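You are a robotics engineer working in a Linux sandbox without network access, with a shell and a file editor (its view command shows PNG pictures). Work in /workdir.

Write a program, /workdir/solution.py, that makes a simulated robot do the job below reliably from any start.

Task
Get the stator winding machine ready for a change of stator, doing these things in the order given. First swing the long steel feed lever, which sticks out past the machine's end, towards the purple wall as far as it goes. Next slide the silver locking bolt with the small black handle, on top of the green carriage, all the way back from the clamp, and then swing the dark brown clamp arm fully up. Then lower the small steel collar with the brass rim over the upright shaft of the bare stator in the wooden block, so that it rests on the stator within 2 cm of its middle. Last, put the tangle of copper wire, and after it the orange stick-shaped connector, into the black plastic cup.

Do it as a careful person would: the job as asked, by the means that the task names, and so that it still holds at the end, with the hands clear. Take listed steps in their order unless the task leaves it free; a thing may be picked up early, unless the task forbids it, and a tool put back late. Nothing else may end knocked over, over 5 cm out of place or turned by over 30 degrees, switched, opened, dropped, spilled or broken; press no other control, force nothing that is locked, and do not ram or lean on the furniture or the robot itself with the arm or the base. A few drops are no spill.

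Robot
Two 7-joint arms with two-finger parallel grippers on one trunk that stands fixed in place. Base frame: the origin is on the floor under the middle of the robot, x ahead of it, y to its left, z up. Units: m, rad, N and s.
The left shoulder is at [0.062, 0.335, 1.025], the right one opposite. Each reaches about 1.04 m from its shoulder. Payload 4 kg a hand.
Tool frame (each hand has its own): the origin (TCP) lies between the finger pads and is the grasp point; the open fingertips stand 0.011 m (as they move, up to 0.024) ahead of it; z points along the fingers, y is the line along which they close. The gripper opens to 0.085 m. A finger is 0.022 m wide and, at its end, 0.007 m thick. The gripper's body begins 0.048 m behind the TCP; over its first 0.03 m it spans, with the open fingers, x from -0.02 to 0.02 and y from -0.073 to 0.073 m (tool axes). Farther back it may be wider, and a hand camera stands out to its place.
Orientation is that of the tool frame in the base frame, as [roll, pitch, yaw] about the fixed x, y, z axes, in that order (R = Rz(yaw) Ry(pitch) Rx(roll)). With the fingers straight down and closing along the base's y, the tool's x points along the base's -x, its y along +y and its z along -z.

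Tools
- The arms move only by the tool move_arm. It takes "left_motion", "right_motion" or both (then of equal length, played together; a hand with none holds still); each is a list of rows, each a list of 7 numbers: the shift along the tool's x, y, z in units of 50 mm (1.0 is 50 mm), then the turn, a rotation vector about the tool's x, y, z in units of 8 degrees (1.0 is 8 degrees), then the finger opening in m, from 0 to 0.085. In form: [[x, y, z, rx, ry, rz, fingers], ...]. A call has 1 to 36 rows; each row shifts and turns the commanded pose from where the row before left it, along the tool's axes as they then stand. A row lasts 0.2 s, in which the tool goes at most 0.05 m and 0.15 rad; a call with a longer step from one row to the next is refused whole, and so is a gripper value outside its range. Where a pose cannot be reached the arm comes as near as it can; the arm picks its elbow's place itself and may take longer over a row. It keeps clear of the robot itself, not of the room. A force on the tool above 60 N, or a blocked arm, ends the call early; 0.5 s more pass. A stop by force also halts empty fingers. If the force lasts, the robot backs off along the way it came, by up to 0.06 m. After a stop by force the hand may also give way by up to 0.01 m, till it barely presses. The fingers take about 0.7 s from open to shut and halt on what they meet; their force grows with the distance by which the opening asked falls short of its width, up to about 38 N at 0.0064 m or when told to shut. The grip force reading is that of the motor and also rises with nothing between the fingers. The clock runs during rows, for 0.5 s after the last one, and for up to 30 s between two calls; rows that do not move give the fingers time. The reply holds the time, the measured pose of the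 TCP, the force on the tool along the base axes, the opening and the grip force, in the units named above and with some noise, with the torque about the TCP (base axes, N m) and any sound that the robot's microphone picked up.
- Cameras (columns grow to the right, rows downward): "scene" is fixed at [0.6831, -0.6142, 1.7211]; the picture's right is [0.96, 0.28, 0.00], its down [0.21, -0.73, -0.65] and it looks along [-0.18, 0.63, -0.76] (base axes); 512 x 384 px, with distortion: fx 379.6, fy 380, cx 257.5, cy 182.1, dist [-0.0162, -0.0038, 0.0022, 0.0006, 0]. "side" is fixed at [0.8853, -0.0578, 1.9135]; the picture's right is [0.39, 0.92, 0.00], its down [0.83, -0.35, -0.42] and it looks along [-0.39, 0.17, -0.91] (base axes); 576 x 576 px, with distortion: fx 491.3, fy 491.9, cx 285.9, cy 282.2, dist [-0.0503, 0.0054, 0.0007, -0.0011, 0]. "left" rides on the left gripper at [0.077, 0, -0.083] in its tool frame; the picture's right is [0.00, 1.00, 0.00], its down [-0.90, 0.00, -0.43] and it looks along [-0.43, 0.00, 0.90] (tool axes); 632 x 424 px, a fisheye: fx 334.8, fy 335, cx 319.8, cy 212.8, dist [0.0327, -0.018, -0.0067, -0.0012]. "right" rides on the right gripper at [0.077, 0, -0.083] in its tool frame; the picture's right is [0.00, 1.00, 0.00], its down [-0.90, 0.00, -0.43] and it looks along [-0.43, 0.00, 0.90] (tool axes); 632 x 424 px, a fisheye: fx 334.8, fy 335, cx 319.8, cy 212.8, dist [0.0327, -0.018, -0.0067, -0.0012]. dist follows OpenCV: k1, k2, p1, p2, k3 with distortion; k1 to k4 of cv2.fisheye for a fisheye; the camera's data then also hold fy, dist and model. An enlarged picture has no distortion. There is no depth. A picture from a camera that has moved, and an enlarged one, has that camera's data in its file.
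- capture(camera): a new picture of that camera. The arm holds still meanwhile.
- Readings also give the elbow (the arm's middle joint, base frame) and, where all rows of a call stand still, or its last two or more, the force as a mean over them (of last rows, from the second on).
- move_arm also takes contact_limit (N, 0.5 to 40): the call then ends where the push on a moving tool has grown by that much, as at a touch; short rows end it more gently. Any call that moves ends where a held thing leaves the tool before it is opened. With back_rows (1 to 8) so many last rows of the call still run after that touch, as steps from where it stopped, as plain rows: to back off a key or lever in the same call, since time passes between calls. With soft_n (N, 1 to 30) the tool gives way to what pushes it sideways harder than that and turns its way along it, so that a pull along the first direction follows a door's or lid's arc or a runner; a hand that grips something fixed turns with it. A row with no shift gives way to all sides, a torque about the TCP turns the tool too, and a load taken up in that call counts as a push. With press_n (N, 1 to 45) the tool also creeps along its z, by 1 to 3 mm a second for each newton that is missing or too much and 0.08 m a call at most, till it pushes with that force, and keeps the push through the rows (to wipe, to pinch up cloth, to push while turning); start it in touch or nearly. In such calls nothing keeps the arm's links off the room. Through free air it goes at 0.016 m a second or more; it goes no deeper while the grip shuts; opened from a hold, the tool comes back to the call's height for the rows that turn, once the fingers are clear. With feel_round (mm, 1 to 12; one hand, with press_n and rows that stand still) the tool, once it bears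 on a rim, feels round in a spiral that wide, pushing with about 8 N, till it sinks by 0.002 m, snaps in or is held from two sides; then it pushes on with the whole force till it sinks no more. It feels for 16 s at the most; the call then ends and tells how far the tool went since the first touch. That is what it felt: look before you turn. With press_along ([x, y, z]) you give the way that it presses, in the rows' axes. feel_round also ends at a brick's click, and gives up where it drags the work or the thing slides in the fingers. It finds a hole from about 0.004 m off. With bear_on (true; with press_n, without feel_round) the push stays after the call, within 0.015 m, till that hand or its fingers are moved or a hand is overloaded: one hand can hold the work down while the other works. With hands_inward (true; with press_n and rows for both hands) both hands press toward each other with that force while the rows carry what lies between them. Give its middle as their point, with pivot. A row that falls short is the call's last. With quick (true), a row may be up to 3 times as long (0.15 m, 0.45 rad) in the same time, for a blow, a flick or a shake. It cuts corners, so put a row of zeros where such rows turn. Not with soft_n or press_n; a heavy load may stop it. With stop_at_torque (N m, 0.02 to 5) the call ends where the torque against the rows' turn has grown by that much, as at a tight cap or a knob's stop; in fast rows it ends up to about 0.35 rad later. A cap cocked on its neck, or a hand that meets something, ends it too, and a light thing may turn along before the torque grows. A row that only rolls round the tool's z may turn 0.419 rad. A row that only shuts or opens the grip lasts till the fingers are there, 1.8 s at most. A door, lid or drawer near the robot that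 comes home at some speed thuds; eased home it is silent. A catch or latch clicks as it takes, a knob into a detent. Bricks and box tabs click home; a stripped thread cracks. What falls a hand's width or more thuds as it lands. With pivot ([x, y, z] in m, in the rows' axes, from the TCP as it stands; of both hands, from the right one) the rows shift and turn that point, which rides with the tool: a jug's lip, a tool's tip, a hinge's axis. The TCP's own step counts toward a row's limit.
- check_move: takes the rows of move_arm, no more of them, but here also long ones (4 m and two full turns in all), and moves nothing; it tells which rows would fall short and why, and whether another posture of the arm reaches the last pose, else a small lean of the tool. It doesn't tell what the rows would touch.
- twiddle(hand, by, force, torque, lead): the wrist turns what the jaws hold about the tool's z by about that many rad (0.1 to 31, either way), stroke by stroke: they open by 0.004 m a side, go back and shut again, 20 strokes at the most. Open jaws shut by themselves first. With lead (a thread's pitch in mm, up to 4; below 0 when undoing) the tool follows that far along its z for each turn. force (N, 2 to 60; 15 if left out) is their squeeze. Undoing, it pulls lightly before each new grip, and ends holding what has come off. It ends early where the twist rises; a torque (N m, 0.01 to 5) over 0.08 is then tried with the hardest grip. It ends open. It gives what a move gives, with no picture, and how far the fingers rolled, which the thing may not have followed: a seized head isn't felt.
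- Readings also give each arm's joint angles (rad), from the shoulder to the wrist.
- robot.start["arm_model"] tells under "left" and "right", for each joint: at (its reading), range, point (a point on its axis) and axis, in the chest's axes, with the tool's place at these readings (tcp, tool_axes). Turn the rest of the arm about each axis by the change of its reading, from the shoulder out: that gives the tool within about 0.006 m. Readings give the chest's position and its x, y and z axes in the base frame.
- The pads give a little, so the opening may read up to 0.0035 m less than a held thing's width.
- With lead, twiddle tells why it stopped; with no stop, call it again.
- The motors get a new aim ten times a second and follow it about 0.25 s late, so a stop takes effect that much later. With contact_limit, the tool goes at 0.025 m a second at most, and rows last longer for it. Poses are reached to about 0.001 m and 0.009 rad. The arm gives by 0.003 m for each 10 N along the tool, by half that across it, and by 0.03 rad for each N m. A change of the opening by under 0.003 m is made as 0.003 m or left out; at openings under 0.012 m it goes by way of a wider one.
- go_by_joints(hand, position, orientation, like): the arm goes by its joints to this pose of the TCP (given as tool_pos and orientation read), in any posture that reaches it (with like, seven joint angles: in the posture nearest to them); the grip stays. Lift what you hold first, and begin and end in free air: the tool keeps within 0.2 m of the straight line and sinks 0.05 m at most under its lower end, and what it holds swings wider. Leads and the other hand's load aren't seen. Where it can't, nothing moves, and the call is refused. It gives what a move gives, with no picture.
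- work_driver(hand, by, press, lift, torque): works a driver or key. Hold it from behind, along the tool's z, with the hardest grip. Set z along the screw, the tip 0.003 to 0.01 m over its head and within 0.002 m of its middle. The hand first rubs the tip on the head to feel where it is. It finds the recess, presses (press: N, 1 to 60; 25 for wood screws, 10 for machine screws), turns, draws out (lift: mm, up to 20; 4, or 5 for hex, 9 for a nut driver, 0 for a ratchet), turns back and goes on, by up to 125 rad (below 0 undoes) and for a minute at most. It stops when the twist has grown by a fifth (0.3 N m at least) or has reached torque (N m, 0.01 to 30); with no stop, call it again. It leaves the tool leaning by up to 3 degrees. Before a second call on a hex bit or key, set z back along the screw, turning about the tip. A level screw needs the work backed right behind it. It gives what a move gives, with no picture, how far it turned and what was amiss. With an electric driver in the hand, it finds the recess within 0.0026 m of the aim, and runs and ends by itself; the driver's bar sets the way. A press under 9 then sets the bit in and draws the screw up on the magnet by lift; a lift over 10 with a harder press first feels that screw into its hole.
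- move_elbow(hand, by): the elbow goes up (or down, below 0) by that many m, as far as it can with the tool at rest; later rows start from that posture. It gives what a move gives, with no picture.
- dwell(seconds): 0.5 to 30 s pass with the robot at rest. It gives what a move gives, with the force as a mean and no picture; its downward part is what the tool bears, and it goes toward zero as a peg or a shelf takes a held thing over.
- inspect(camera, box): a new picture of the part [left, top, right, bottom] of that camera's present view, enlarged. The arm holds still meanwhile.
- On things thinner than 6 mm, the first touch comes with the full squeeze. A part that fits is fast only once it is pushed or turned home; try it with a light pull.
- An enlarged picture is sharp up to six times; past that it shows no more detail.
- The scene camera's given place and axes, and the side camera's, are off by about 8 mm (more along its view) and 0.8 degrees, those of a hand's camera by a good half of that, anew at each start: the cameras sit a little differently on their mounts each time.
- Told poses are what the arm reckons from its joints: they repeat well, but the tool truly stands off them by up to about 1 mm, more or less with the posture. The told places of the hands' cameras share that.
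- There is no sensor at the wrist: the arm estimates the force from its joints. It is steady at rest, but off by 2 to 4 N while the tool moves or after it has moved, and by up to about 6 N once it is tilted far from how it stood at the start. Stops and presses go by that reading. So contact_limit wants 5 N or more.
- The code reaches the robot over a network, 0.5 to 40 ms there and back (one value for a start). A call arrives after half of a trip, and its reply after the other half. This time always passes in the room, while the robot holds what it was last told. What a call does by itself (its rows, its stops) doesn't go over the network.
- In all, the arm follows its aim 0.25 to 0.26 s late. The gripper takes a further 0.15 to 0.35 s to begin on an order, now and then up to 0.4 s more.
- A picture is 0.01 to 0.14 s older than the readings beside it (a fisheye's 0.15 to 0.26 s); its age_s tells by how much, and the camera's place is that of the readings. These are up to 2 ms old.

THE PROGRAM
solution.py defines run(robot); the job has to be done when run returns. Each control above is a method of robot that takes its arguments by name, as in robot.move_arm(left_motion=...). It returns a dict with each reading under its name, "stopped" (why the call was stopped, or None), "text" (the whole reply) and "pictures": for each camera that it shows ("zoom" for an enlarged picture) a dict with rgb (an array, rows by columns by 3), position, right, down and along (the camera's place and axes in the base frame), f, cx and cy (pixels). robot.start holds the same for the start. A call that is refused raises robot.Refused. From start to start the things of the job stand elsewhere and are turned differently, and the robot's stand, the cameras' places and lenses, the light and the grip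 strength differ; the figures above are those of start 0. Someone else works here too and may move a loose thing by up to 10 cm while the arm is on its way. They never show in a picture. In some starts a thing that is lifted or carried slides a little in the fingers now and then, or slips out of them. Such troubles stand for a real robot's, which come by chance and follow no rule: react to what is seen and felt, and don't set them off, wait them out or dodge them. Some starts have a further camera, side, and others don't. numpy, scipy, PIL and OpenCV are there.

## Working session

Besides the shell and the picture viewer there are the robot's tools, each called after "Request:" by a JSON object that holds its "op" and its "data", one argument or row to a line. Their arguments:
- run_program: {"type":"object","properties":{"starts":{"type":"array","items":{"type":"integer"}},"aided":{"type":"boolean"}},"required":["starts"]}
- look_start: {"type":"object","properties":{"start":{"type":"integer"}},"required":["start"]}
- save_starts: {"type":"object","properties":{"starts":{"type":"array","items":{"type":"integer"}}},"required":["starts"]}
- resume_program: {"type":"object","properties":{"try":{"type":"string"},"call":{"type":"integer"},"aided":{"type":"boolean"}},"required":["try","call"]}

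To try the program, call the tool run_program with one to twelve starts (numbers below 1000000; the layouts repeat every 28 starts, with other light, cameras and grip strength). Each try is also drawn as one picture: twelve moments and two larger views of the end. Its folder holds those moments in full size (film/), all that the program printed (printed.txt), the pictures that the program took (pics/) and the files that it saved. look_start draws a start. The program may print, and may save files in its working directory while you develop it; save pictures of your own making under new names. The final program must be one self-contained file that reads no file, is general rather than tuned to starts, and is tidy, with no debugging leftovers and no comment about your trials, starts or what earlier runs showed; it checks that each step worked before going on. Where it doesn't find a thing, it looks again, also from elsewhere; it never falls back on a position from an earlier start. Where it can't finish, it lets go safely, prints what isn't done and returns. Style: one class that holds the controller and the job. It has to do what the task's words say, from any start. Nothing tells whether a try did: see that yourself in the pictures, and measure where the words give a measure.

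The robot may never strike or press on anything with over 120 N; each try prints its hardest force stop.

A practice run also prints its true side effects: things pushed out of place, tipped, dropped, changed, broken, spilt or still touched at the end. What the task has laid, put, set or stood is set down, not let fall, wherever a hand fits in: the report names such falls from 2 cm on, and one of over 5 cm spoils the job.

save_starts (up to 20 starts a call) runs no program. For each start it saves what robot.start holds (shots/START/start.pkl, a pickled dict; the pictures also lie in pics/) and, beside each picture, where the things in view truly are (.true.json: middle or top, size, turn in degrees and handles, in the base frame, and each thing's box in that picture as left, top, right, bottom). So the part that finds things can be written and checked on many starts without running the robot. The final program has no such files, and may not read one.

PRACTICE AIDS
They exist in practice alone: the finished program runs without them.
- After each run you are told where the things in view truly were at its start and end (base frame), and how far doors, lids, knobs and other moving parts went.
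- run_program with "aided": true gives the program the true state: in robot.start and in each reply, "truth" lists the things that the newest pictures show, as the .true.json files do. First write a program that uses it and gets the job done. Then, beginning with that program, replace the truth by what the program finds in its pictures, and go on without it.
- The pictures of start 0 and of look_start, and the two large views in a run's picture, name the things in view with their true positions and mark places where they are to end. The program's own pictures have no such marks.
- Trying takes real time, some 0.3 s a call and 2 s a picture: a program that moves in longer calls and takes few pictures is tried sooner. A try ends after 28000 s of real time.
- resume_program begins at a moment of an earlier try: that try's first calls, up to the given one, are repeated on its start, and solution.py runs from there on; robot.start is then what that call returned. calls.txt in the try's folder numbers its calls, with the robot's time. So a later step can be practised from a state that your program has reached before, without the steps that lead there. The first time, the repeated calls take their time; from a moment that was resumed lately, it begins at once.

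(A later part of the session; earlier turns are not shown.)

```bash
cd /workdir && cat p_plan.py
```

```text
    # ----- The model of the workplace -----

    def to_base(self, points):
        return np.asarray(points, float) @ self.machine.axes.T + self.machine.origin

    def to_machine(self, points):
        return (points - self.machine.origin) @ self.machine.axes

    def moving_rods(self):
        """The lever, the bolt and the clamp as they stand now, as rods in the machine frame."""
        way = level(self.machine.lever)
        peg = BOLT_PEG - [self.machine.bolt, 0, 0]
        knob = clamp_peg(self.machine.clamp)
        hinge = np.array([CLAMP_HINGE[0], BOLT_PEG[1], CLAMP_HINGE[2]])
        return {"lever": [(0.06 * way + LEVER_HEIGHT * UP, LEVER_LENGTH * way + LEVER_HEIGHT * UP, LEVER_WIDTH / 2)],
                "bolt": [(peg - 0.015 * UP, peg + 0.006 * UP, 0.005),
                         (peg + [0, 0, -0.024], peg + [0.08, 0, -0.024], 0.007)],
                "clamp": [(knob - [0, 0.03, 0], knob, PEG_WIDTH / 2),
                          (hinge, hinge + 1.15 * (knob - CLAMP_HINGE), 0.009)]}

    def free_space(self, points, spare=(), sink=0.0):
        """How far points (base frame) are from everything known, but for the things to spare.
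        The bed is taken to lie lower by sink."""
        shape, points = points.shape[:-1], np.asfortranarray(points.reshape(-1, 3), np.float32)
        local = seen_from(points, self.machine.origin, bearing(self.machine.axes[:, 0]))
        gaps = [block_distance(local, bounds) for bounds in FIXED_BLOCKS]
        gaps += [rod_distance(local, *rod) for rod in FIXED_RODS]
        gaps.append(plate_distance(seen_from(local, 0, self.machine.lever - LEVER_IN), LEVER_PLATE, (0.068, 0.089)))
        gaps += [rod_distance(local, *rod) for name, rods in self.moving_rods().items()
                 if name not in spare for rod in rods]
        gaps.append(block_distance(local, BED + ((-BED_HEIGHT, 0.0),)) + np.broadcast_to(sink, shape).ravel())
        if "stator" not in self.things:
            gaps.append(block_distance(local, ((-0.32, 0.45), (-0.25, 0.35), (0.0, SHAFT_TOP + 0.015))))
        for name, thing in self.things.items():
            if name in spare:
                continue
            if name == "stator":
                half = STAND_SIZE / 2
                gaps.append(block_distance(seen_from(points, thing.place + half[2] * UP, thing.heading), zip(-half, half)))
                gaps.append(drum_distance(points, thing.place + STAND_SIZE[2] * UP,
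                                          STATOR_FACE + 0.004 - STAND_SIZE[2], (STATOR_RADIUS,) * 2))
                gaps.append(drum_distance(points, thing.place, SHAFT_TOP, (SHAFT_RADIUS,) * 2))
            elif name == "cup":
                gaps.append(drum_distance(points, thing.place, CUP_HEIGHT, (CUP_FOOT_RADIUS, CUP_RADIUS - 0.001), 0.002))
            elif name == "collar":
                gaps.append(drum_distance(points, thing.place - COLLAR_HEIGHT / 2 * UP, COLLAR_HEIGHT,
                                          (RIM_RADIUS, COLLAR_RADIUS)))
        return functools.reduce(np.minimum, gaps).reshape(shape)

    def edge_margin(self, points):
        """How far points lie within the outline of the bed."""
        return -block_distance(self.to_machine(points)[..., :2], BED)

    def clearance(self, poses, opening, spare=(), load=None):
        """The least gap between the hand (and its load, as balls) and its surroundings at poses."""
        balls = HAND_BALLS[np.round(1000 * np.broadcast_to(opening, len(poses))).astype(int)]
        may_touch = balls[..., 3] < 0.005
        if load is not None:
            balls = np.hstack([balls, np.tile(load, (len(poses), 1, 1))])
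            may_touch = np.pad(may_touch, ((0, 0), (0, len(load))), constant_values=True)
        points = poses[:, None, :3] + balls[..., :3] @ np.swapaxes(axes_of(poses), 1, 2)
        return (self.free_space(points, spare, ROOMY * may_touch) - balls[..., 3]).min(-1)

    def in_sight(self, cameras, points):
        """Whether nothing known hides points from cameras (cameras by points)."""
        probes = points[:, None] + unit(cameras[:, None] - points)[:, :, None] * np.geomspace(0.022, 0.22, 11)[:, None]
        return (self.free_space(probes) > 0.002).all(-1)

    def reach(self, hand, poses):
        """What the arm has to spare at poses, in metres; below zero they are out of its reach."""
        arm = self.arms[hand]
        along = axes_of(poses)[..., 2]
        span = poses[..., :3] - arm.wrist * along - arm.shoulder
        length, out = np.linalg.norm(span, axis=-1), np.linalg.norm(span[..., :2], axis=-1)
        bend = np.arccos(np.clip((length ** 2 + arm.fore ** 2 - arm.upper ** 2) / (2 * length * arm.fore), -1, 1))
        slope = np.arctan2(span[..., 2], out) - bend
        forearm = level(bearing(span)) * np.cos(slope)[..., None] + np.sin(slope)[..., None] * UP
        wrist_bend = np.arccos(np.clip((forearm * along).sum(-1), -1, 1))
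        roll = np.abs(poses[..., 5] - bearing(span))
        across = -np.sign(arm.shoulder[1]) * bearing(span)
        return np.min([arm.upper + arm.fore - 0.008 - length, 0.15 * (length - 0.29), 0.07 * (1.3 - across),
                       0.25 * (arm.bend_limit - 0.04 - wrist_bend), 0.07 * (wrist_bend - 0.15), 0.1 * (2.5 - roll),
                       out - arm.fore * np.cos(slope) - 0.04], 0)

    def route(self, hand, goal, opening, spare=(), load=None):
        """A short path with good clearance from where the hand is to a goal."""
        start, shoulder = self.aim[hand], self.arms[hand].shoulder
        ends = np.array([start, goal])
        inward = -level(bearing(ends[:, :3] - shoulder))
        aside = level(bearing(goal - start) + np.pi / 2)
        options = [[start, goal]]
        for height, pull, swerve in grid((0.0, 0.13, 0.17, 0.22, 0.27, 0.32), (0, 0.05, 0.12), (0, -0.08, 0.08)):
            rise = np.maximum(self.machine.origin[2] + height - ends[:, 2:3], 0)
            first, last = shifted(ends, rise * UP + pull * inward)
            options.append([start, first, shifted((first + last) / 2, swerve * aside), last, goal])
        options.sort(key=lambda stops: np.linalg.norm(np.diff(stops, axis=0)[:, :3], axis=1).sum())
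        at_ends = self.clearance(ends, opening, spare, load) - 0.002
        stretch = min(0.0, self.reach(hand, ends).min()) - 0.002
        best, best_lack = None, np.inf
        for stops in options:
            path = between(stops)
            if self.reach(hand, path).min() < stretch:
                continue
            from_ends = np.linalg.norm(path[:, None, :3] - ends[:, :3], axis=-1)
            wanted = np.minimum(0.025, (at_ends + 0.2 * from_ends).min(1))
            gaps = self.clearance(path, opening, spare, load)
            lack = (wanted - gaps).max()
            if lack <= 0:
                return stops[1:]
            if lack < best_lack and gaps.min() > min(0.004, at_ends.min()):
                best, best_lack = stops[1:], lack
        return best

    def choose(self, hand, build, bounds, name, load=None, shut=None):
        """The cheapest way for a hand that deals with a thing. From numbers within bounds, build makes ways
        (rows of poses), their costs and their openings; want of reach and of clearance costs more.
        With shut, the fingers also need room to shut that far at the first pose."""
        def judge(numbers, bars):
            ways, costs, openings = build(*numbers.T)
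            reach, gaps = self.reach(hand, ways).min(1), np.full(len(ways), ROOMY)
            costs = (costs + 0.15 * want(reach, 0.025) + want(reach, 0.002)
                     + 0.0004 * np.abs(ways[:, 0, 5] - bearing(ways[:, 0, :3] - self.arms[hand].shoulder)))
            checks = [(poses, openings) for poses in np.swapaxes(ways, 0, 1)]
            for poses, widths in checks + ([(ways[:, 0], np.full(len(ways), shut))] if shut else []):
                alive = costs + cramp(gaps) < bars
                if alive.any():
                    gaps[alive] = np.minimum(gaps[alive], self.clearance(poses[alive], widths[alive], (name,), load))
            return costs + cramp(gaps), ways, openings, gaps, reach

        best = evolve(lambda numbers, bars: judge(numbers, bars)[0], bounds)
        cost, way, opening, gap, reach = (values[0] for values in judge(best[None], np.inf))
        if gap < -0.001 or reach < 0:
            return None
        return SimpleNamespace(hand=hand, way=way, opening=opening, cost=cost, gap=gap, numbers=best)

    def body_of(self, name):
        """A small loose thing as three balls (base frame): x, y, z and radius."""
        thing = self.things[name]
        body = BODIES[thing.kind]
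        way = level(thing.heading) if body.length else UP
        return np.column_stack([thing.place + np.outer(body.balls, way), np.full(3, body.radius)])

    def scrape(self, name, shifts):
        """The cost of a small loose thing's coming nearer to other things or to the edge of the bed,
        along rows of shifts from its place."""
        body = self.body_of(name)
        room = (self.free_space(body[:, :3] + shifts[..., None, :], (name,), 1.0) - body[:, 3]).min(-1)
        margin = self.edge_margin(self.things[name].place + shifts)
        risk = want(room, 0.005) + want(margin, 0.018) + 0.25 * want(margin, 0.035)
        return risk.max(1) - risk[:, 0]

    def grips_on(self, name, side, askew, tilt, floor, ahead):
        """The poses of grips on a small loose thing, and how wide it is in them."""
        thing = self.things[name]
        body, middle = BODIES[thing.kind], KINDS[thing.kind].middle
        facing = np.floor(side * body.sides) * 2 * np.pi / body.sides
        if body.length:
            width = body.width * np.abs(np.cos(facing + askew)) + body.length * np.abs(np.sin(facing + askew))
        else:
            width, facing, askew = np.full(len(side), body.width), facing + askew, 0
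        axes = leaning(thing.heading + facing + askew, tilt)
        spots = thing.place - middle * UP + ahead[:, None] * level(thing.heading + facing)
        return pose_of(spots + pad_stance(axes, body.width, floor, 2 * middle), axes), width

    def plan_grasp(self, hand, name, courses=(0, 0), lengths=(0, 0)):
        """The best way for a hand to take a thing: poses from the grip back to free air.
        With bounds for a pull, the thing is taken to be drawn over the bed first."""
        body = BODIES[self.things[name].kind]
        leeway, best_ahead = np.ptp(body.grip[2:], axis=1), np.clip(0, *body.grip[3])

        def build(course, length, side, askew, tilt, floor, ahead, play, *retreat):
            pull, (poses, width) = length[:, None] * level(course), self.grips_on(name, side, askew, tilt, floor, ahead)
            poses = shifted(poses, pull)
            shifts, oddness = retreating(poses[:, 5], tilt, *retreat)
            journey = np.hstack([pull[:, None] * np.linspace(0, 0.8, 5)[:, None], pull[:, None] + shifts])
            costs = (0.005 * np.abs(tilt - body.tilt) + 0.4 * (width - body.width) + 0.6 * want(play, 0.011)
                     + 0.004 * (floor - body.grip[2][0]) / leeway[0] + 0.04 * length + oddness
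                     + 0.008 * np.abs(ahead - best_ahead) / max(leeway[1], 0.012)
                     + 2 * self.scrape(name, journey) + 0.006 * repeats(poses, self.shunned))
            return shifted(poses[:, None], shifts), costs, width + play

        plan = self.choose(hand, build, [courses, lengths, (0, 1), *body.grip, PLAY_BOUNDS, *RETREAT_BOUNDS],
                           name, shut=body.width)
        if plan:
            plan.act, plan.pull = "lift", plan.numbers[1] * level(plan.numbers[0])
        return plan

    def plan_slide(self, hand, name, pull):
        """The best way to pinch a thing and slide it by a shift, or by part of it: poses from the pinch back
        to free air. What would squirt out of a poor pinch, the shut fingers bear on instead."""
        kind, far = self.things[name].kind, np.linalg.norm(pull)
        body, pinching = BODIES[kind], kind in ("collar", "connector")

        def build(length, course, side, askew, tilt, floor, ahead, play, *retreat):
            pulls = (length[:, None] * level(course))[:, None] * np.linspace(0, 1, 4)[:, None]
            poses, width = self.grips_on(name, side, askew, tilt, floor, ahead)
            shifts, oddness = retreating(poses[:, 5], tilt, *retreat)
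            costs = (0.12 * np.linalg.norm(pull - pulls[:, -1], axis=1) + 2 * self.scrape(name, pulls)
                     + 0.001 * np.abs(tilt) + 0.1 * (width - body.width) + 0.3 * floor + 0.4 * want(play, 0.011)
                     + 0.1 * np.abs(ahead) + oddness / 2 + 0.006 * repeats(poses, self.shunned))
            ways = shifted(poses[:, None], np.hstack([shifts, pulls[:, 1:-1], pulls[:, -1:] + shifts]))
            return ways, costs, pinching * (width + play)

        plan = self.choose(hand, build, [(min(far, 0.015), far), bearing(pull) + np.array([-0.8, 0.8]), (0, 1),
                                         *body.pinch, PLAY_BOUNDS, *RETREAT_BOUNDS], name, shut=pinching * body.width)
        if plan:
            plan.act, plan.way, plan.pull = "slide", plan.way[:5], plan.numbers[0] * level(plan.numbers[1])
        return plan

    def plan_push(self, hand, name, pull):
        """The best way to push a thing by a shift, or by part of it: poses from the end of the push back to free air."""
        thing, body, course, far = self.things[name], self.body_of(name), unit(pull), np.linalg.norm(pull)
        behind = (body[:, 3] - (body[:, :3] - thing.place) @ course).max() + RUN_UP
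        spot = thing.place - behind * course - KINDS[thing.kind].middle * UP

        def build(length, heading, tilt, spin, opening, *retreat):
            axes, opening = leaning(heading, tilt, spin), np.maximum(opening, 0)
            stance, spread = pushing_stance(axes, opening, course)
            poses, (shifts, oddness) = pose_of(spot + stance, axes), retreating(heading, tilt, *retreat)
            pulls = np.outer(length, np.linspace(0, 1, 4))[..., None] * course
            brush = want(rod_distance(spot + shifts[:, 1:], *body[::2, :3], body[0, 3]), 0.006).sum(1)
            costs = (0.25 * (far - length) + 2 * self.scrape(name, pulls) + 0.001 * tilt + 0.03 * opening + oddness / 2
                     + 2 * brush + want(spread, 0.005) + want(0.009, spread) + 0.006 * repeats(poses, self.shunned))
            return shifted(poses[:, None], np.hstack([pulls[:, :0:-1] + RUN_UP * course, shifts])), costs, opening

        plan = self.choose(hand, build, [(min(far, 0.015), far), (-4, 4), (0, 1.45), (-1.9, 1.9), (-0.03, 0.08),
                                         *RETREAT_BOUNDS], name)
        if plan:
            plan.act, plan.pull = "push", plan.numbers[0] * course
        return plan

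    def hold_on(self, name, hand, pose, width):
        """How a thing lies in a hand that grips it at a pose: its middle and its balls in the tool frame,
        and the tool's axes with which it is the right way up."""
        thing, axes, balls = self.things[name], axes_of(pose), self.body_of(name)
        balls[:, :3] = (balls[:, :3] - pose[:3]) @ axes * [1, 0, 1]
        righting = turn(FALLEN_TILT * (thing.kind == "fallen collar") * axes[:, 1])
        return SimpleNamespace(name=name, kind=thing.kind, hand=hand, width=width, axes=righting @ axes, balls=balls,
                               centre=(thing.place - pose[:3]) @ axes * [1, 0, 1])

    def plan_pick(self, name):
        """The best grip of either hand that also serves to deliver a thing; or a slide that leads to a better one."""
        plans, kind = [plan for plan in (self.plan_grasp(hand, name) for hand in HANDS) if plan], self.things[name].kind
        deliver = self.plan_seat if kind == "collar" else self.plan_drop
        for plan in plans:
            delivery = deliver(self.hold_on(name, plan.hand, plan.way[0], BODIES[name].width))
            plan.cost += 0.5 * delivery.cost if delivery else 0.05
        if not plans or cheapest(plans).cost > 0.012:
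            grasps = [cheapest(self.plan_grasp(hand, name, courses, (0.01, 0.11)) for hand in HANDS)
                      for courses in np.radians([(0, 120), (120, 240), (240, 360)])]
            for grasp in sorted(filter(None, grasps), key=lambda grasp: grasp.cost):
                if not plans or grasp.cost + 0.008 < cheapest(plans).cost:
                    for slide in filter(None, (self.plan_slide(hand, name, grasp.pull) for hand in HANDS)):
                        slide.cost += grasp.cost + 0.004
                        plans.append(slide)
        return cheapest(plans)

    def plan_take(self, name):
        """The best next move towards having a thing in hand. Where the fingers hardly get round it, that is a push."""
        plans, thing = [self.plan_pick(name)], self.things[name]
        if not plans[0] or plans[0].cost > 0.035:
            for course in level(thing.heading + np.arange(4) * np.pi / 2):
                push = cheapest(self.plan_push(hand, name, 0.05 * course) for hand in HANDS)
                if push:
                    self.things[name] = SimpleNamespace(kind=thing.kind, place=thing.place + push.pull, heading=thing.heading)
                    then, self.things[name] = self.plan_pick(name), thing
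                    push.cost = 0.3 * push.cost + 0.005 + (then.cost if then else np.inf)
                    plans.append(then and push)
        return cheapest(plans)

    def plan_seat(self, held):
        """The best way to bring the held collar down the shaft: poses from its seat to over the shaft,
        and two from which the camera sees the shaft's top ahead of the collar."""
        back = 0.02 + 0.035 * np.arccos(-held.axes[2, 2])

        def build(yaw):
            axes = turn(yaw[:, None] * UP) @ held.axes
            seats = pose_of(self.things["stator"].place + (HUB_TOP + COLLAR_HEIGHT / 2) * UP - axes @ held.centre, axes)
            ways = shifted(seats[:, None], np.outer([0, 0.03, 0.06] + 3 * [SHAFT_TOP - HUB_TOP + 0.02], UP))
            ways[:, 4:, :3] += np.array([[-back, 0.028], [-back, -0.028]]) @ np.stack([level(seats[:, 5]), axes[..., 1]], 1)
            return ways, np.zeros(len(yaw)), np.full(len(yaw), 0.04)

        return self.choose(held.hand, build, [(-4, 4)], held.name)

    def plan_drop(self, held):
        """The best way to lay the held thing in the cup or, if it is the collar, to stand it where it first stood:
        poses from where it is let go to free air."""
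        if held.name == "collar":
            floor, leeway, rock = self.first_seen["collar"] * [1, 1, 0] + BED_HEIGHT * UP, 0.03, 0.7
        else:
            filling = WIRE_SIZE[2] * (held.name == "connector")
            floor, leeway, rock = self.things["cup"].place + (CUP_FLOOR + filling) * UP, 0.012, 1.1
        balls, across = np.vstack([held.balls, hand_balls(held.width + 0.01)[:12]]), held.axes[:, 1]

        def build(yaw, pitch, roll, x, y, over):
            axes = (turn(yaw[:, None] * UP) @ turn(pitch[:, None] * across)
                    @ turn(roll[:, None] * np.cross(UP, across)) @ held.axes)
            lowest = ((balls[:, :3] @ np.swapaxes(axes, 1, 2))[..., 2] - balls[:, 3]).min(1)
            middle = axes @ held.balls[1, :3]
            places = floor + np.column_stack([x - middle[:, 0], y - middle[:, 1], over - lowest])
            costs = 0.2 * (over + middle[:, 2] - lowest - held.balls[1, 3]) + 0.06 * np.hypot(x, y)
            return (shifted(pose_of(places, axes)[:, None], np.outer([0, 0.02, 0.045, 0.07], UP)),
                    costs + 0.001 * (np.abs(roll) + np.abs(pitch)), np.full(len(yaw), held.width + 0.01))

        return self.choose(held.hand, build, [(-4, 4), (-rock, rock), (-0.3, 0.3), (-leeway, leeway), (-leeway, leeway),
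                                              (0.002, 0.02)], held.name, held.balls)
```

```bash
cd /workdir && cat p_move.py p_find.py
```

```text
    # ----- Moving -----

    def measured(self, hand):
        axes = Rotation.from_euler("xyz", self.state[f"{hand}_orientation"]).as_matrix()
        pose = pose_of(np.array(self.state[f"{hand}_tool_pos"]), axes)
        out = bearing(pose[:3] - self.arms[hand].shoulder)
        pose[5] = out + wrap(pose[5] - out)
        return pose

    def move(self, hand, stops, step=0.035, pushing=False, **options):
        """Take a hand through poses, and tell whether nothing stopped it. With pushing, the next
        move starts from the pose asked for and not from the one reached."""
        path = between([self.aim[hand], *stops], step, 0.44 if options.get("quick") else 0.1)
        axes = axes_of(path)
        shifts = np.einsum("ni,nij->nj", np.diff(path[:, :3], axis=0), axes[:-1])
        turns = Rotation.from_matrix(np.swapaxes(axes[:-1], 1, 2) @ axes[1:]).as_rotvec()
        rows = np.column_stack([shifts / ROW_SHIFT, turns / ROW_TURN, np.full(len(shifts), self.grip[hand])])
        for part in np.array_split(rows, -(-len(rows) // MOST_ROWS)):
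            self.state = self.robot.move_arm(**{f"{hand}_motion": part.tolist()}, **options)
            if self.state["stopped"]:
                break
        reached = self.measured(hand)
        arrived = not self.state["stopped"] and (pushing or np.linalg.norm((reached - path[-1]) * POSE_WEIGHTS) < 0.008)
        self.aim[hand] = path[-1] if pushing and arrived else reached
        return arrived

    def change_posture(self, hand, goal, posture):
        """Take a hand to a pose by its joints, with the arm as near to a posture as may be."""
        try:
            self.state = self.robot.go_by_joints(
                hand=hand, position=goal[:3].tolist(), like=posture,
                orientation=Rotation.from_matrix(axes_of(goal)).as_euler("xyz").tolist())
        except self.robot.Refused:
            return False
        self.aim[hand] = self.measured(hand)
        return not self.state["stopped"]

    def fingers(self, hand, opening):
        """Set the fingers and tell the opening that they come to."""
        self.grip[hand] = float(np.clip(opening, 0, FULL_OPEN))
        self.state = self.robot.move_arm(**{f"{hand}_motion": [[0] * 6 + [self.grip[hand]]] * 3})
        return self.state[f"{hand}_opening"]

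    def bulk(self, hand):
        """A hand's opening, and its load as balls."""
        return (self.held.width, self.held.balls) if self.held and self.held.hand == hand else (self.grip[hand], None)

    def travel(self, hand, goal, spare=()):
        """Take a hand to a pose through free air."""
        opening, load = self.bulk(hand)
        stops = self.route(hand, goal, opening, spare, load)
        return stops is not None and self.move(hand, stops, step=0.035 if load is None else 0.025)

    def back_out(self, hand, way):
        """Take a hand from somewhere on a way to its last pose."""
        gaps = [rod_distance(self.aim[hand][:3], *leg, 0) for leg in zip(way[:, :3], way[1:, :3])]
        self.move(hand, way[np.argmin(gaps) + 1:], step=0.015)

    def rest_pose(self, hand):
        """A pose high up and as far to the side as the room allows."""
        shoulder = self.arms[hand].shoulder
        outward = np.sign(shoulder[1]) * np.radians(np.arange(20, -21, -5))
        poses = pose_of(shoulder + 0.45 * level(outward) + 0.18 * UP, leaning(outward, 0.15))
        return poses[np.argmax(np.minimum(self.clearance(poses, FULL_OPEN), 0.07))]

    def wound_up(self, hand):
        """Whether an arm's wrist has come near to its limits, or has gone over to its other side."""
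        twist, bend, roll = self.state[f"{hand}_joint angles"][4:]
        return abs(twist) > 2.2 or bend < 0.1 or abs(roll) > 2.9

    def rest(self, hand):
        """Take a hand out of the way, and give its arm the usual posture."""
        goal = self.rest_pose(hand)
        if np.linalg.norm(self.aim[hand][:3] - goal[:3]) > 0.01:
            self.travel(hand, goal)
        if self.wound_up(hand) and self.clearance(self.aim[hand][None], FULL_OPEN)[0] > 0.03:
            self.change_posture(hand, goal, ELBOW_UP)

    def get_ready(self, hand):
        """Take the other hand out of this one's way, and unwind this one."""
        self.rest(HANDS[1 - HANDS.index(hand)])
        if self.wound_up(hand):
            self.rest(hand)

    # ----- Looking -----

    def view_in(self, reply, hand):
        view = view_of(reply["pictures"][hand], self.measured(hand), self.state[f"{hand}_opening"])
        seat_view(view, self.mount[hand])
        return view

    def snap(self, hand):
        """A settled picture from a hand's camera."""
        self.state = self.robot.dwell(seconds=0.5)
        return self.view_in(self.robot.capture(camera=hand), hand)

    def vantages(self, hand, target, count, distances, spread):
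        """Well spread poses from which a hand's camera has a clear sight of a point or, with a spread,
        of all the places that far around it."""
        out = bearing(target - self.arms[hand].shoulder)
        swing, tilts = (75, (10, 30, 50, 65, 80)) if spread else (45, (10, 25, 40, 55))
        heading, tilt, spin, distance = grid(out + np.radians(np.arange(-swing, swing + 1, 15)), np.radians(tilts),
                                             np.radians([-50, 0, 50]), distances).T
        axes = leaning(heading, tilt, spin)
        poses = pose_of(target - distance[:, None] * (axes @ CLEAR_SIGHT) - axes @ CAMERA_PLACE, axes)
        poses = poses[self.reach(hand, poses) > 0.01]
        poses = poses[self.clearance(poses, self.grip[hand]) > 0.03]
        if not len(poses):
            return []
        cameras = poses[:, :3] + axes_of(poses) @ CAMERA_PLACE
        places = target + spread * grid(np.linspace(-1, 1, 7), np.linspace(-1, 1, 7), (0,)) if spread else target[None]
        sights = self.in_sight(cameras, places)
        marks = np.column_stack([unit(cameras - target), 0.5 * poses[:, 5]])
        cost = 2 * np.linalg.norm(cameras - target, axis=1)
        wanted = 1.0 * (self.edge_margin(places) > 0)
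        liking, chosen = -np.linalg.norm(marks - marks.mean(0), axis=1), []
        while len(chosen) < count:
            news = sights @ wanted
            chosen.append(np.argmax(liking - cost + 2 * news / (news.max() + 1e-9)))
            wanted[sights[chosen[-1]]] *= 0.3
            cost[chosen[-1]] = np.inf
            liking = np.linalg.norm(marks[:, None] - marks[chosen], axis=-1).min(1)
        return min(itertools.permutations(poses[np.unique(chosen)]),
                   key=lambda way: np.linalg.norm(np.diff([self.aim[hand], *way], axis=0) * POSE_WEIGHTS, axis=1).sum())

    def look(self, hand, target, count, distances=(0.3, 0.36, 0.42), spread=0.0):
        """Pictures of a point from several sides."""
        self.get_ready(hand)
        poses = self.vantages(hand, target, count, distances, spread)
        return [self.snap(hand) for pose in poses if self.travel(hand, pose)] or [self.snap(hand)]

    # ----- Finding -----

    def set_machine(self, x, y, heading):
        self.machine.origin, self.machine.axes = np.array([x, y, BED_HEIGHT]), turn(heading * UP)

    def guess_machine(self, views):
        """Place the machine roughly, by its green outline; tells how much of the green that explains."""
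        pixels = grid(np.arange(10, 630, 14), np.arange(10, 420, 14))
        votes = np.hstack([likeness(tints_at(view, pixels[None])[0], "green") - 0.4 for view in views])
        rays = np.vstack([sight_lines(view, pixels) @ view.axes.T for view in views])
        eyes = np.repeat([view.place for view in views], len(pixels), 0)
        eyes, rays, votes = (array[np.isfinite(votes)][::-(-len(views) // 2)] for array in (eyes, rays, votes))
        body = np.array([(BED[0][0], 1.2), BED[1], (-BED_HEIGHT, 0.0)]).T

        def score(options, _=None):
            axes = turn(options[:, 2:] * UP)
            starts = (eyes - (options * [1, 1, 0] + BED_HEIGHT * UP)[:, None]) @ axes
            cuts = (body[:, None, None] - starts) / (rays @ axes)
            return (np.maximum(cuts.min(0).max(-1), 0) < cuts.max(0).min(-1)) @ votes

        options = grid(np.arange(0.3, 1.1, 0.15), np.arange(-0.6, 0.7, 0.15), np.radians(np.arange(-90, 91, 15)))
        options = np.array([climb(score, start, (0.08, 0.08, 0.15), range(5))
                            for start in options[np.argsort(-score(options))[:4]]])
        self.set_machine(*options[np.argmax(score(options))])
        return score(options).max() / (np.maximum(votes, 0).sum() + 50)

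    def fit_machine(self, views, shape, span):
        """Place the machine so that a shape (machine frame) fits the views; tells how well it does."""
        def score(options, reach):
            return showing(views, shape, options * [1, 1, 0] + BED_HEIGHT * UP,
                           turn(options[:, 2:] * UP), reach).mean(0)

        steps = np.array([0.008, 0.008, 0.025])
        options = [*self.machine.origin[:2], bearing(self.machine.axes[:, 0])] + grid(*[range(-span, span + 1)] * 3) * steps
        best = climb(score, options[np.argmax(score(options, 10))], steps / 2, (6, 3, 2, 1.2, 1.2))
        self.set_machine(*best)
        return score(best[None], 1.2)[0]

    def calibrate(self, hand, views):
        """Add views to those that tell how a hand's camera sits, place them all anew, and return the new ones."""
        album, pairs = self.albums[hand]
        for view in views:
            pairs += [(other, view, *matches(other, view)) for other in album
                      if np.linalg.norm(other.place - view.place) > 0.02]
            album.append(view)
        self.mount[hand] = fit_mount(album, pairs)
        return views

    def survey(self):
        """Find the machine, calibrate the hand cameras on it, and find what lies on it."""
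        overview = [view for hand in HANDS for view in self.calibrate(hand, [self.view_in(self.state, hand)])]
        for heading in (None, 0.0, 0.6, -0.6):
            for hand in HANDS if heading is not None else ():
                self.move(hand, [pose_of(self.arms[hand].shoulder + [0.35, 0, 0.3], leaning(heading, 0.6))])
                overview.append(self.snap(hand))
            if self.guess_machine(overview) < 0.35:
                continue
            for hand in HANDS:
                self.change_posture(hand, self.rest_pose(hand), ELBOW_UP) or self.rest(hand)
            for hand, spot in zip(HANDS, ((0.14, 0.16, 0.04), (-0.02, 0.07, 0.1))):
                self.survey_views += self.calibrate(hand, self.look(hand, self.to_base(spot), 5))
            if self.fit_machine(self.survey_views, bed_shape() + lever_shape(LEVER_IN), 3) > 0.25:
                break
            self.rest("right")
        else:
            raise RuntimeError("the machine can't be made out")
        self.machine.lever = self.read_part(self.survey_views, "lever")[0]
        self.take_stock(THINGS[:2])

    def take_stock(self, names):
        """Place the machine and some loose things by the survey's views, as the cameras are now known to sit."""
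        self.fit_machine(self.survey_views, bed_shape() + lever_shape(self.read_part(self.survey_views, "lever")[0]), 1)
        for name in names:
            self.find(self.survey_views, name, (0.0,))
        for name in THINGS[:2]:
            self.whereabouts(name)

    def read_part(self, views, name):
        """The setting at which a moving part of the machine shows best, and how well it shows."""
        part = PARTS[name]
        scores = [showing(views, part.shape_at(setting), self.machine.origin[None], self.machine.axes[None], 3).mean()
                  for setting in part.settings]
        return part.settings[np.argmax(scores)], max(scores)

    def look_at_part(self, name):
        """Look how a moving part of the machine stands, and return the pictures."""
        part, views = PARTS[name], []
        for distances in ((0.22, 0.26), (0.3, 0.34), (0.18, 0.2)):
            views += self.calibrate(part.hand, self.look(part.hand, self.to_base(part.spot), 2, distances))
            setting, quality = self.read_part(views, name)
            if quality > 0.22:
                break
        setattr(self.machine, name, setting)
        return views

    def fit_thing(self, views, kind, near, span):
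        """The best fit of a kind of loose thing within some span of a place, at the height of that place."""
        known = KINDS[kind]
        clear = list(itertools.compress(views, self.in_sight(np.array([view.place for view in views]), near[None])[:, 0]))
        views = clear if len(clear) > 1 else views

        def score(options, reach, shape=known.shape):
            return better_half(showing(views, shape, options[:, :3], turn(options[:, 3:] * UP), reach))

        step = 0.002 + 0.1 * known.size
        offsets = np.arange(-(span // step), span // step + 1) * step
        options = grid(near[0] + offsets, near[1] + offsets, near[2:], known.headings)
        coarse = step * views[0].focal[0] / np.mean([np.linalg.norm(view.place - near) for view in views]) + 2
        steps = np.array([step / 2, step / 2, 0, 0.12 * (len(known.headings) > 1)])
        best = climb(score, options[np.argmax(score(options, coarse))], steps, (0.7 * coarse, 3, 2, 2))
        options = best + known.turns[:, None] * [0, 0, 0, 1]
        heading = options[np.argmax(score(options, 2, known.detail)), 3] if known.detail else best[3]
        return SimpleNamespace(kind=kind, place=best[:3], heading=heading,
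                               quality=score(best[None], 0.5 * coarse)[0] / known.enough)

    def paint_spots(self, views, kind, support, count):
        """Places over the bed, at the level of a support, where the views agree on a thing's paint."""
        known, step = KINDS[kind], 0.003
        u, v = np.meshgrid(*[np.arange(low - 0.02, high + 0.02, step) for low, high in BED])
        points = self.to_base(np.stack([u, v, np.full_like(u, support + known.paint_height)], -1))
        paints = np.nan_to_num([likeness(tints_at(view, project(view, points)), known.paint) for view in views])
        paint = (paints.mean(0) + better_half(paints)) / 2
        blobs = ndimage.gaussian_filter(paint, known.size / step) - ndimage.gaussian_filter(paint, 2 * known.size / step)
        peaks = blobs == ndimage.maximum_filter(blobs, 5)
        return points[peaks][np.argsort(-blobs[peaks])[:count]] + (known.middle - known.paint_height) * UP

    def find(self, views, name, supports):
        """Find a loose thing anywhere over the bed, at the level of one of some supports; tells whether it did."""
        for kind in filter(lambda kind: kind.endswith(name), KINDS):
            fits = [self.fit_thing(views, kind, spot, 0.8 * KINDS[kind].size) for support in supports
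                    for spot in self.paint_spots(views, kind, support, 8 if name in BODIES else 3)]
            fits = [fit for fit in fits if self.convinces(name, fit)]
            if fits:
                self.things[name] = max(fits, key=lambda fit: fit.quality)
                return True
        return False

    def convinces(self, name, fit):
        """Whether a fit is good enough, something would bear the thing there, and nothing else be there."""
        if name not in BODIES:
            return fit.quality > 1
        if self.in_cup(fit.place):
            return fit.quality > 0.8
        others = [thing.place for other, thing in self.things.items() if other != name and other in BODIES]
        room, drop = self.free_space(fit.place - np.outer([0, KINDS[fit.kind].middle], UP), (name,))
        unmistakable = name == "connector" and fit.place[2] < BED_HEIGHT + 0.01
        return (fit.quality > (0.6 if unmistakable else 1) and room > -0.003 and drop < 0.006
                and all(np.linalg.norm(fit.place - other) > 0.024 for other in others))

    def in_cup(self, place):
        cup = self.things.get("cup")
        return bool(cup and np.linalg.norm((place - cup.place)[:2]) < CUP_FOOT_RADIUS
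                    and place[2] < cup.place[2] + CUP_HEIGHT)

    def search(self, views, name):
        """Find a loose thing in views, on the bed or else on something; tells whether it did."""
        return self.find(views, name, (0.0,)) or name in BODIES and self.find(views, name, OFF_THE_BED)

    def whereabouts(self, name):
        """A loose thing's place and heading. If they aren't known it is looked for, first where it last was,
        and a small thing is then looked at closely."""
        rounds = [(self.to_base(spot), 0.09) for spot in ((0.17, 0.17, 0.02), (-0.03, 0.09, 0.02), (0.2, -0.03, 0.02))]
        if name in self.lost_at:
            rounds[:0] = [(self.lost_at[name] * [1, 1, 0] + (BED_HEIGHT + 0.012) * UP, spread) for spread in (0.09, 0.015)]
        views = []
        for (spot, spread), hand in itertools.product(rounds, HANDS):
            if name not in self.things:
                views = views[-4:] + self.look(hand, spot, 4, (0.25, 0.32), spread)
                if self.search(views, name) and name in BODIES:
                    self.search(self.look(hand, self.things.pop(name).place, 3, (0.2, 0.25), spread=0.015) + views, name)
        if name not in self.things:
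            raise RuntimeError(f"the {name} can't be found")
        self.first_seen.setdefault(name, self.things[name].place)
        return self.things[name]

    def forget(self, name):
        self.lost_at[name] = self.things.pop(name).place

    def confirm(self, view, name):
        """Bring a loose thing's place up to date from one picture, or forget it if it isn't there."""
        fit = self.fit_thing([view], self.things[name].kind, self.things[name].place, 0.012)
        if fit.quality < 0.75:
            self.forget(name)
            return False
        if name == "connector" and np.cos(fit.heading - self.things[name].heading) < 0:
            fit.heading += np.pi
        self.things[name] = fit
        return True

    def fit_rings(self, views, shape, near, steps):
        """The place near another at which a small round shape fits views best, and how well it does."""
        def score(options, reach):
            return showing(views, shape, options, np.tile(np.eye(3), (len(options), 1, 1)), reach).mean(0)

        options = near + grid(*[range(-4, 5) if step else (0,) for step in steps]) * [0.0015, 0.0015, 0.003]
        best = climb(score, options[np.argmax(score(options, 5))], steps, (3, 2, 1.2, 1.2))
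        return best, score(best[None], 2)[0]
```

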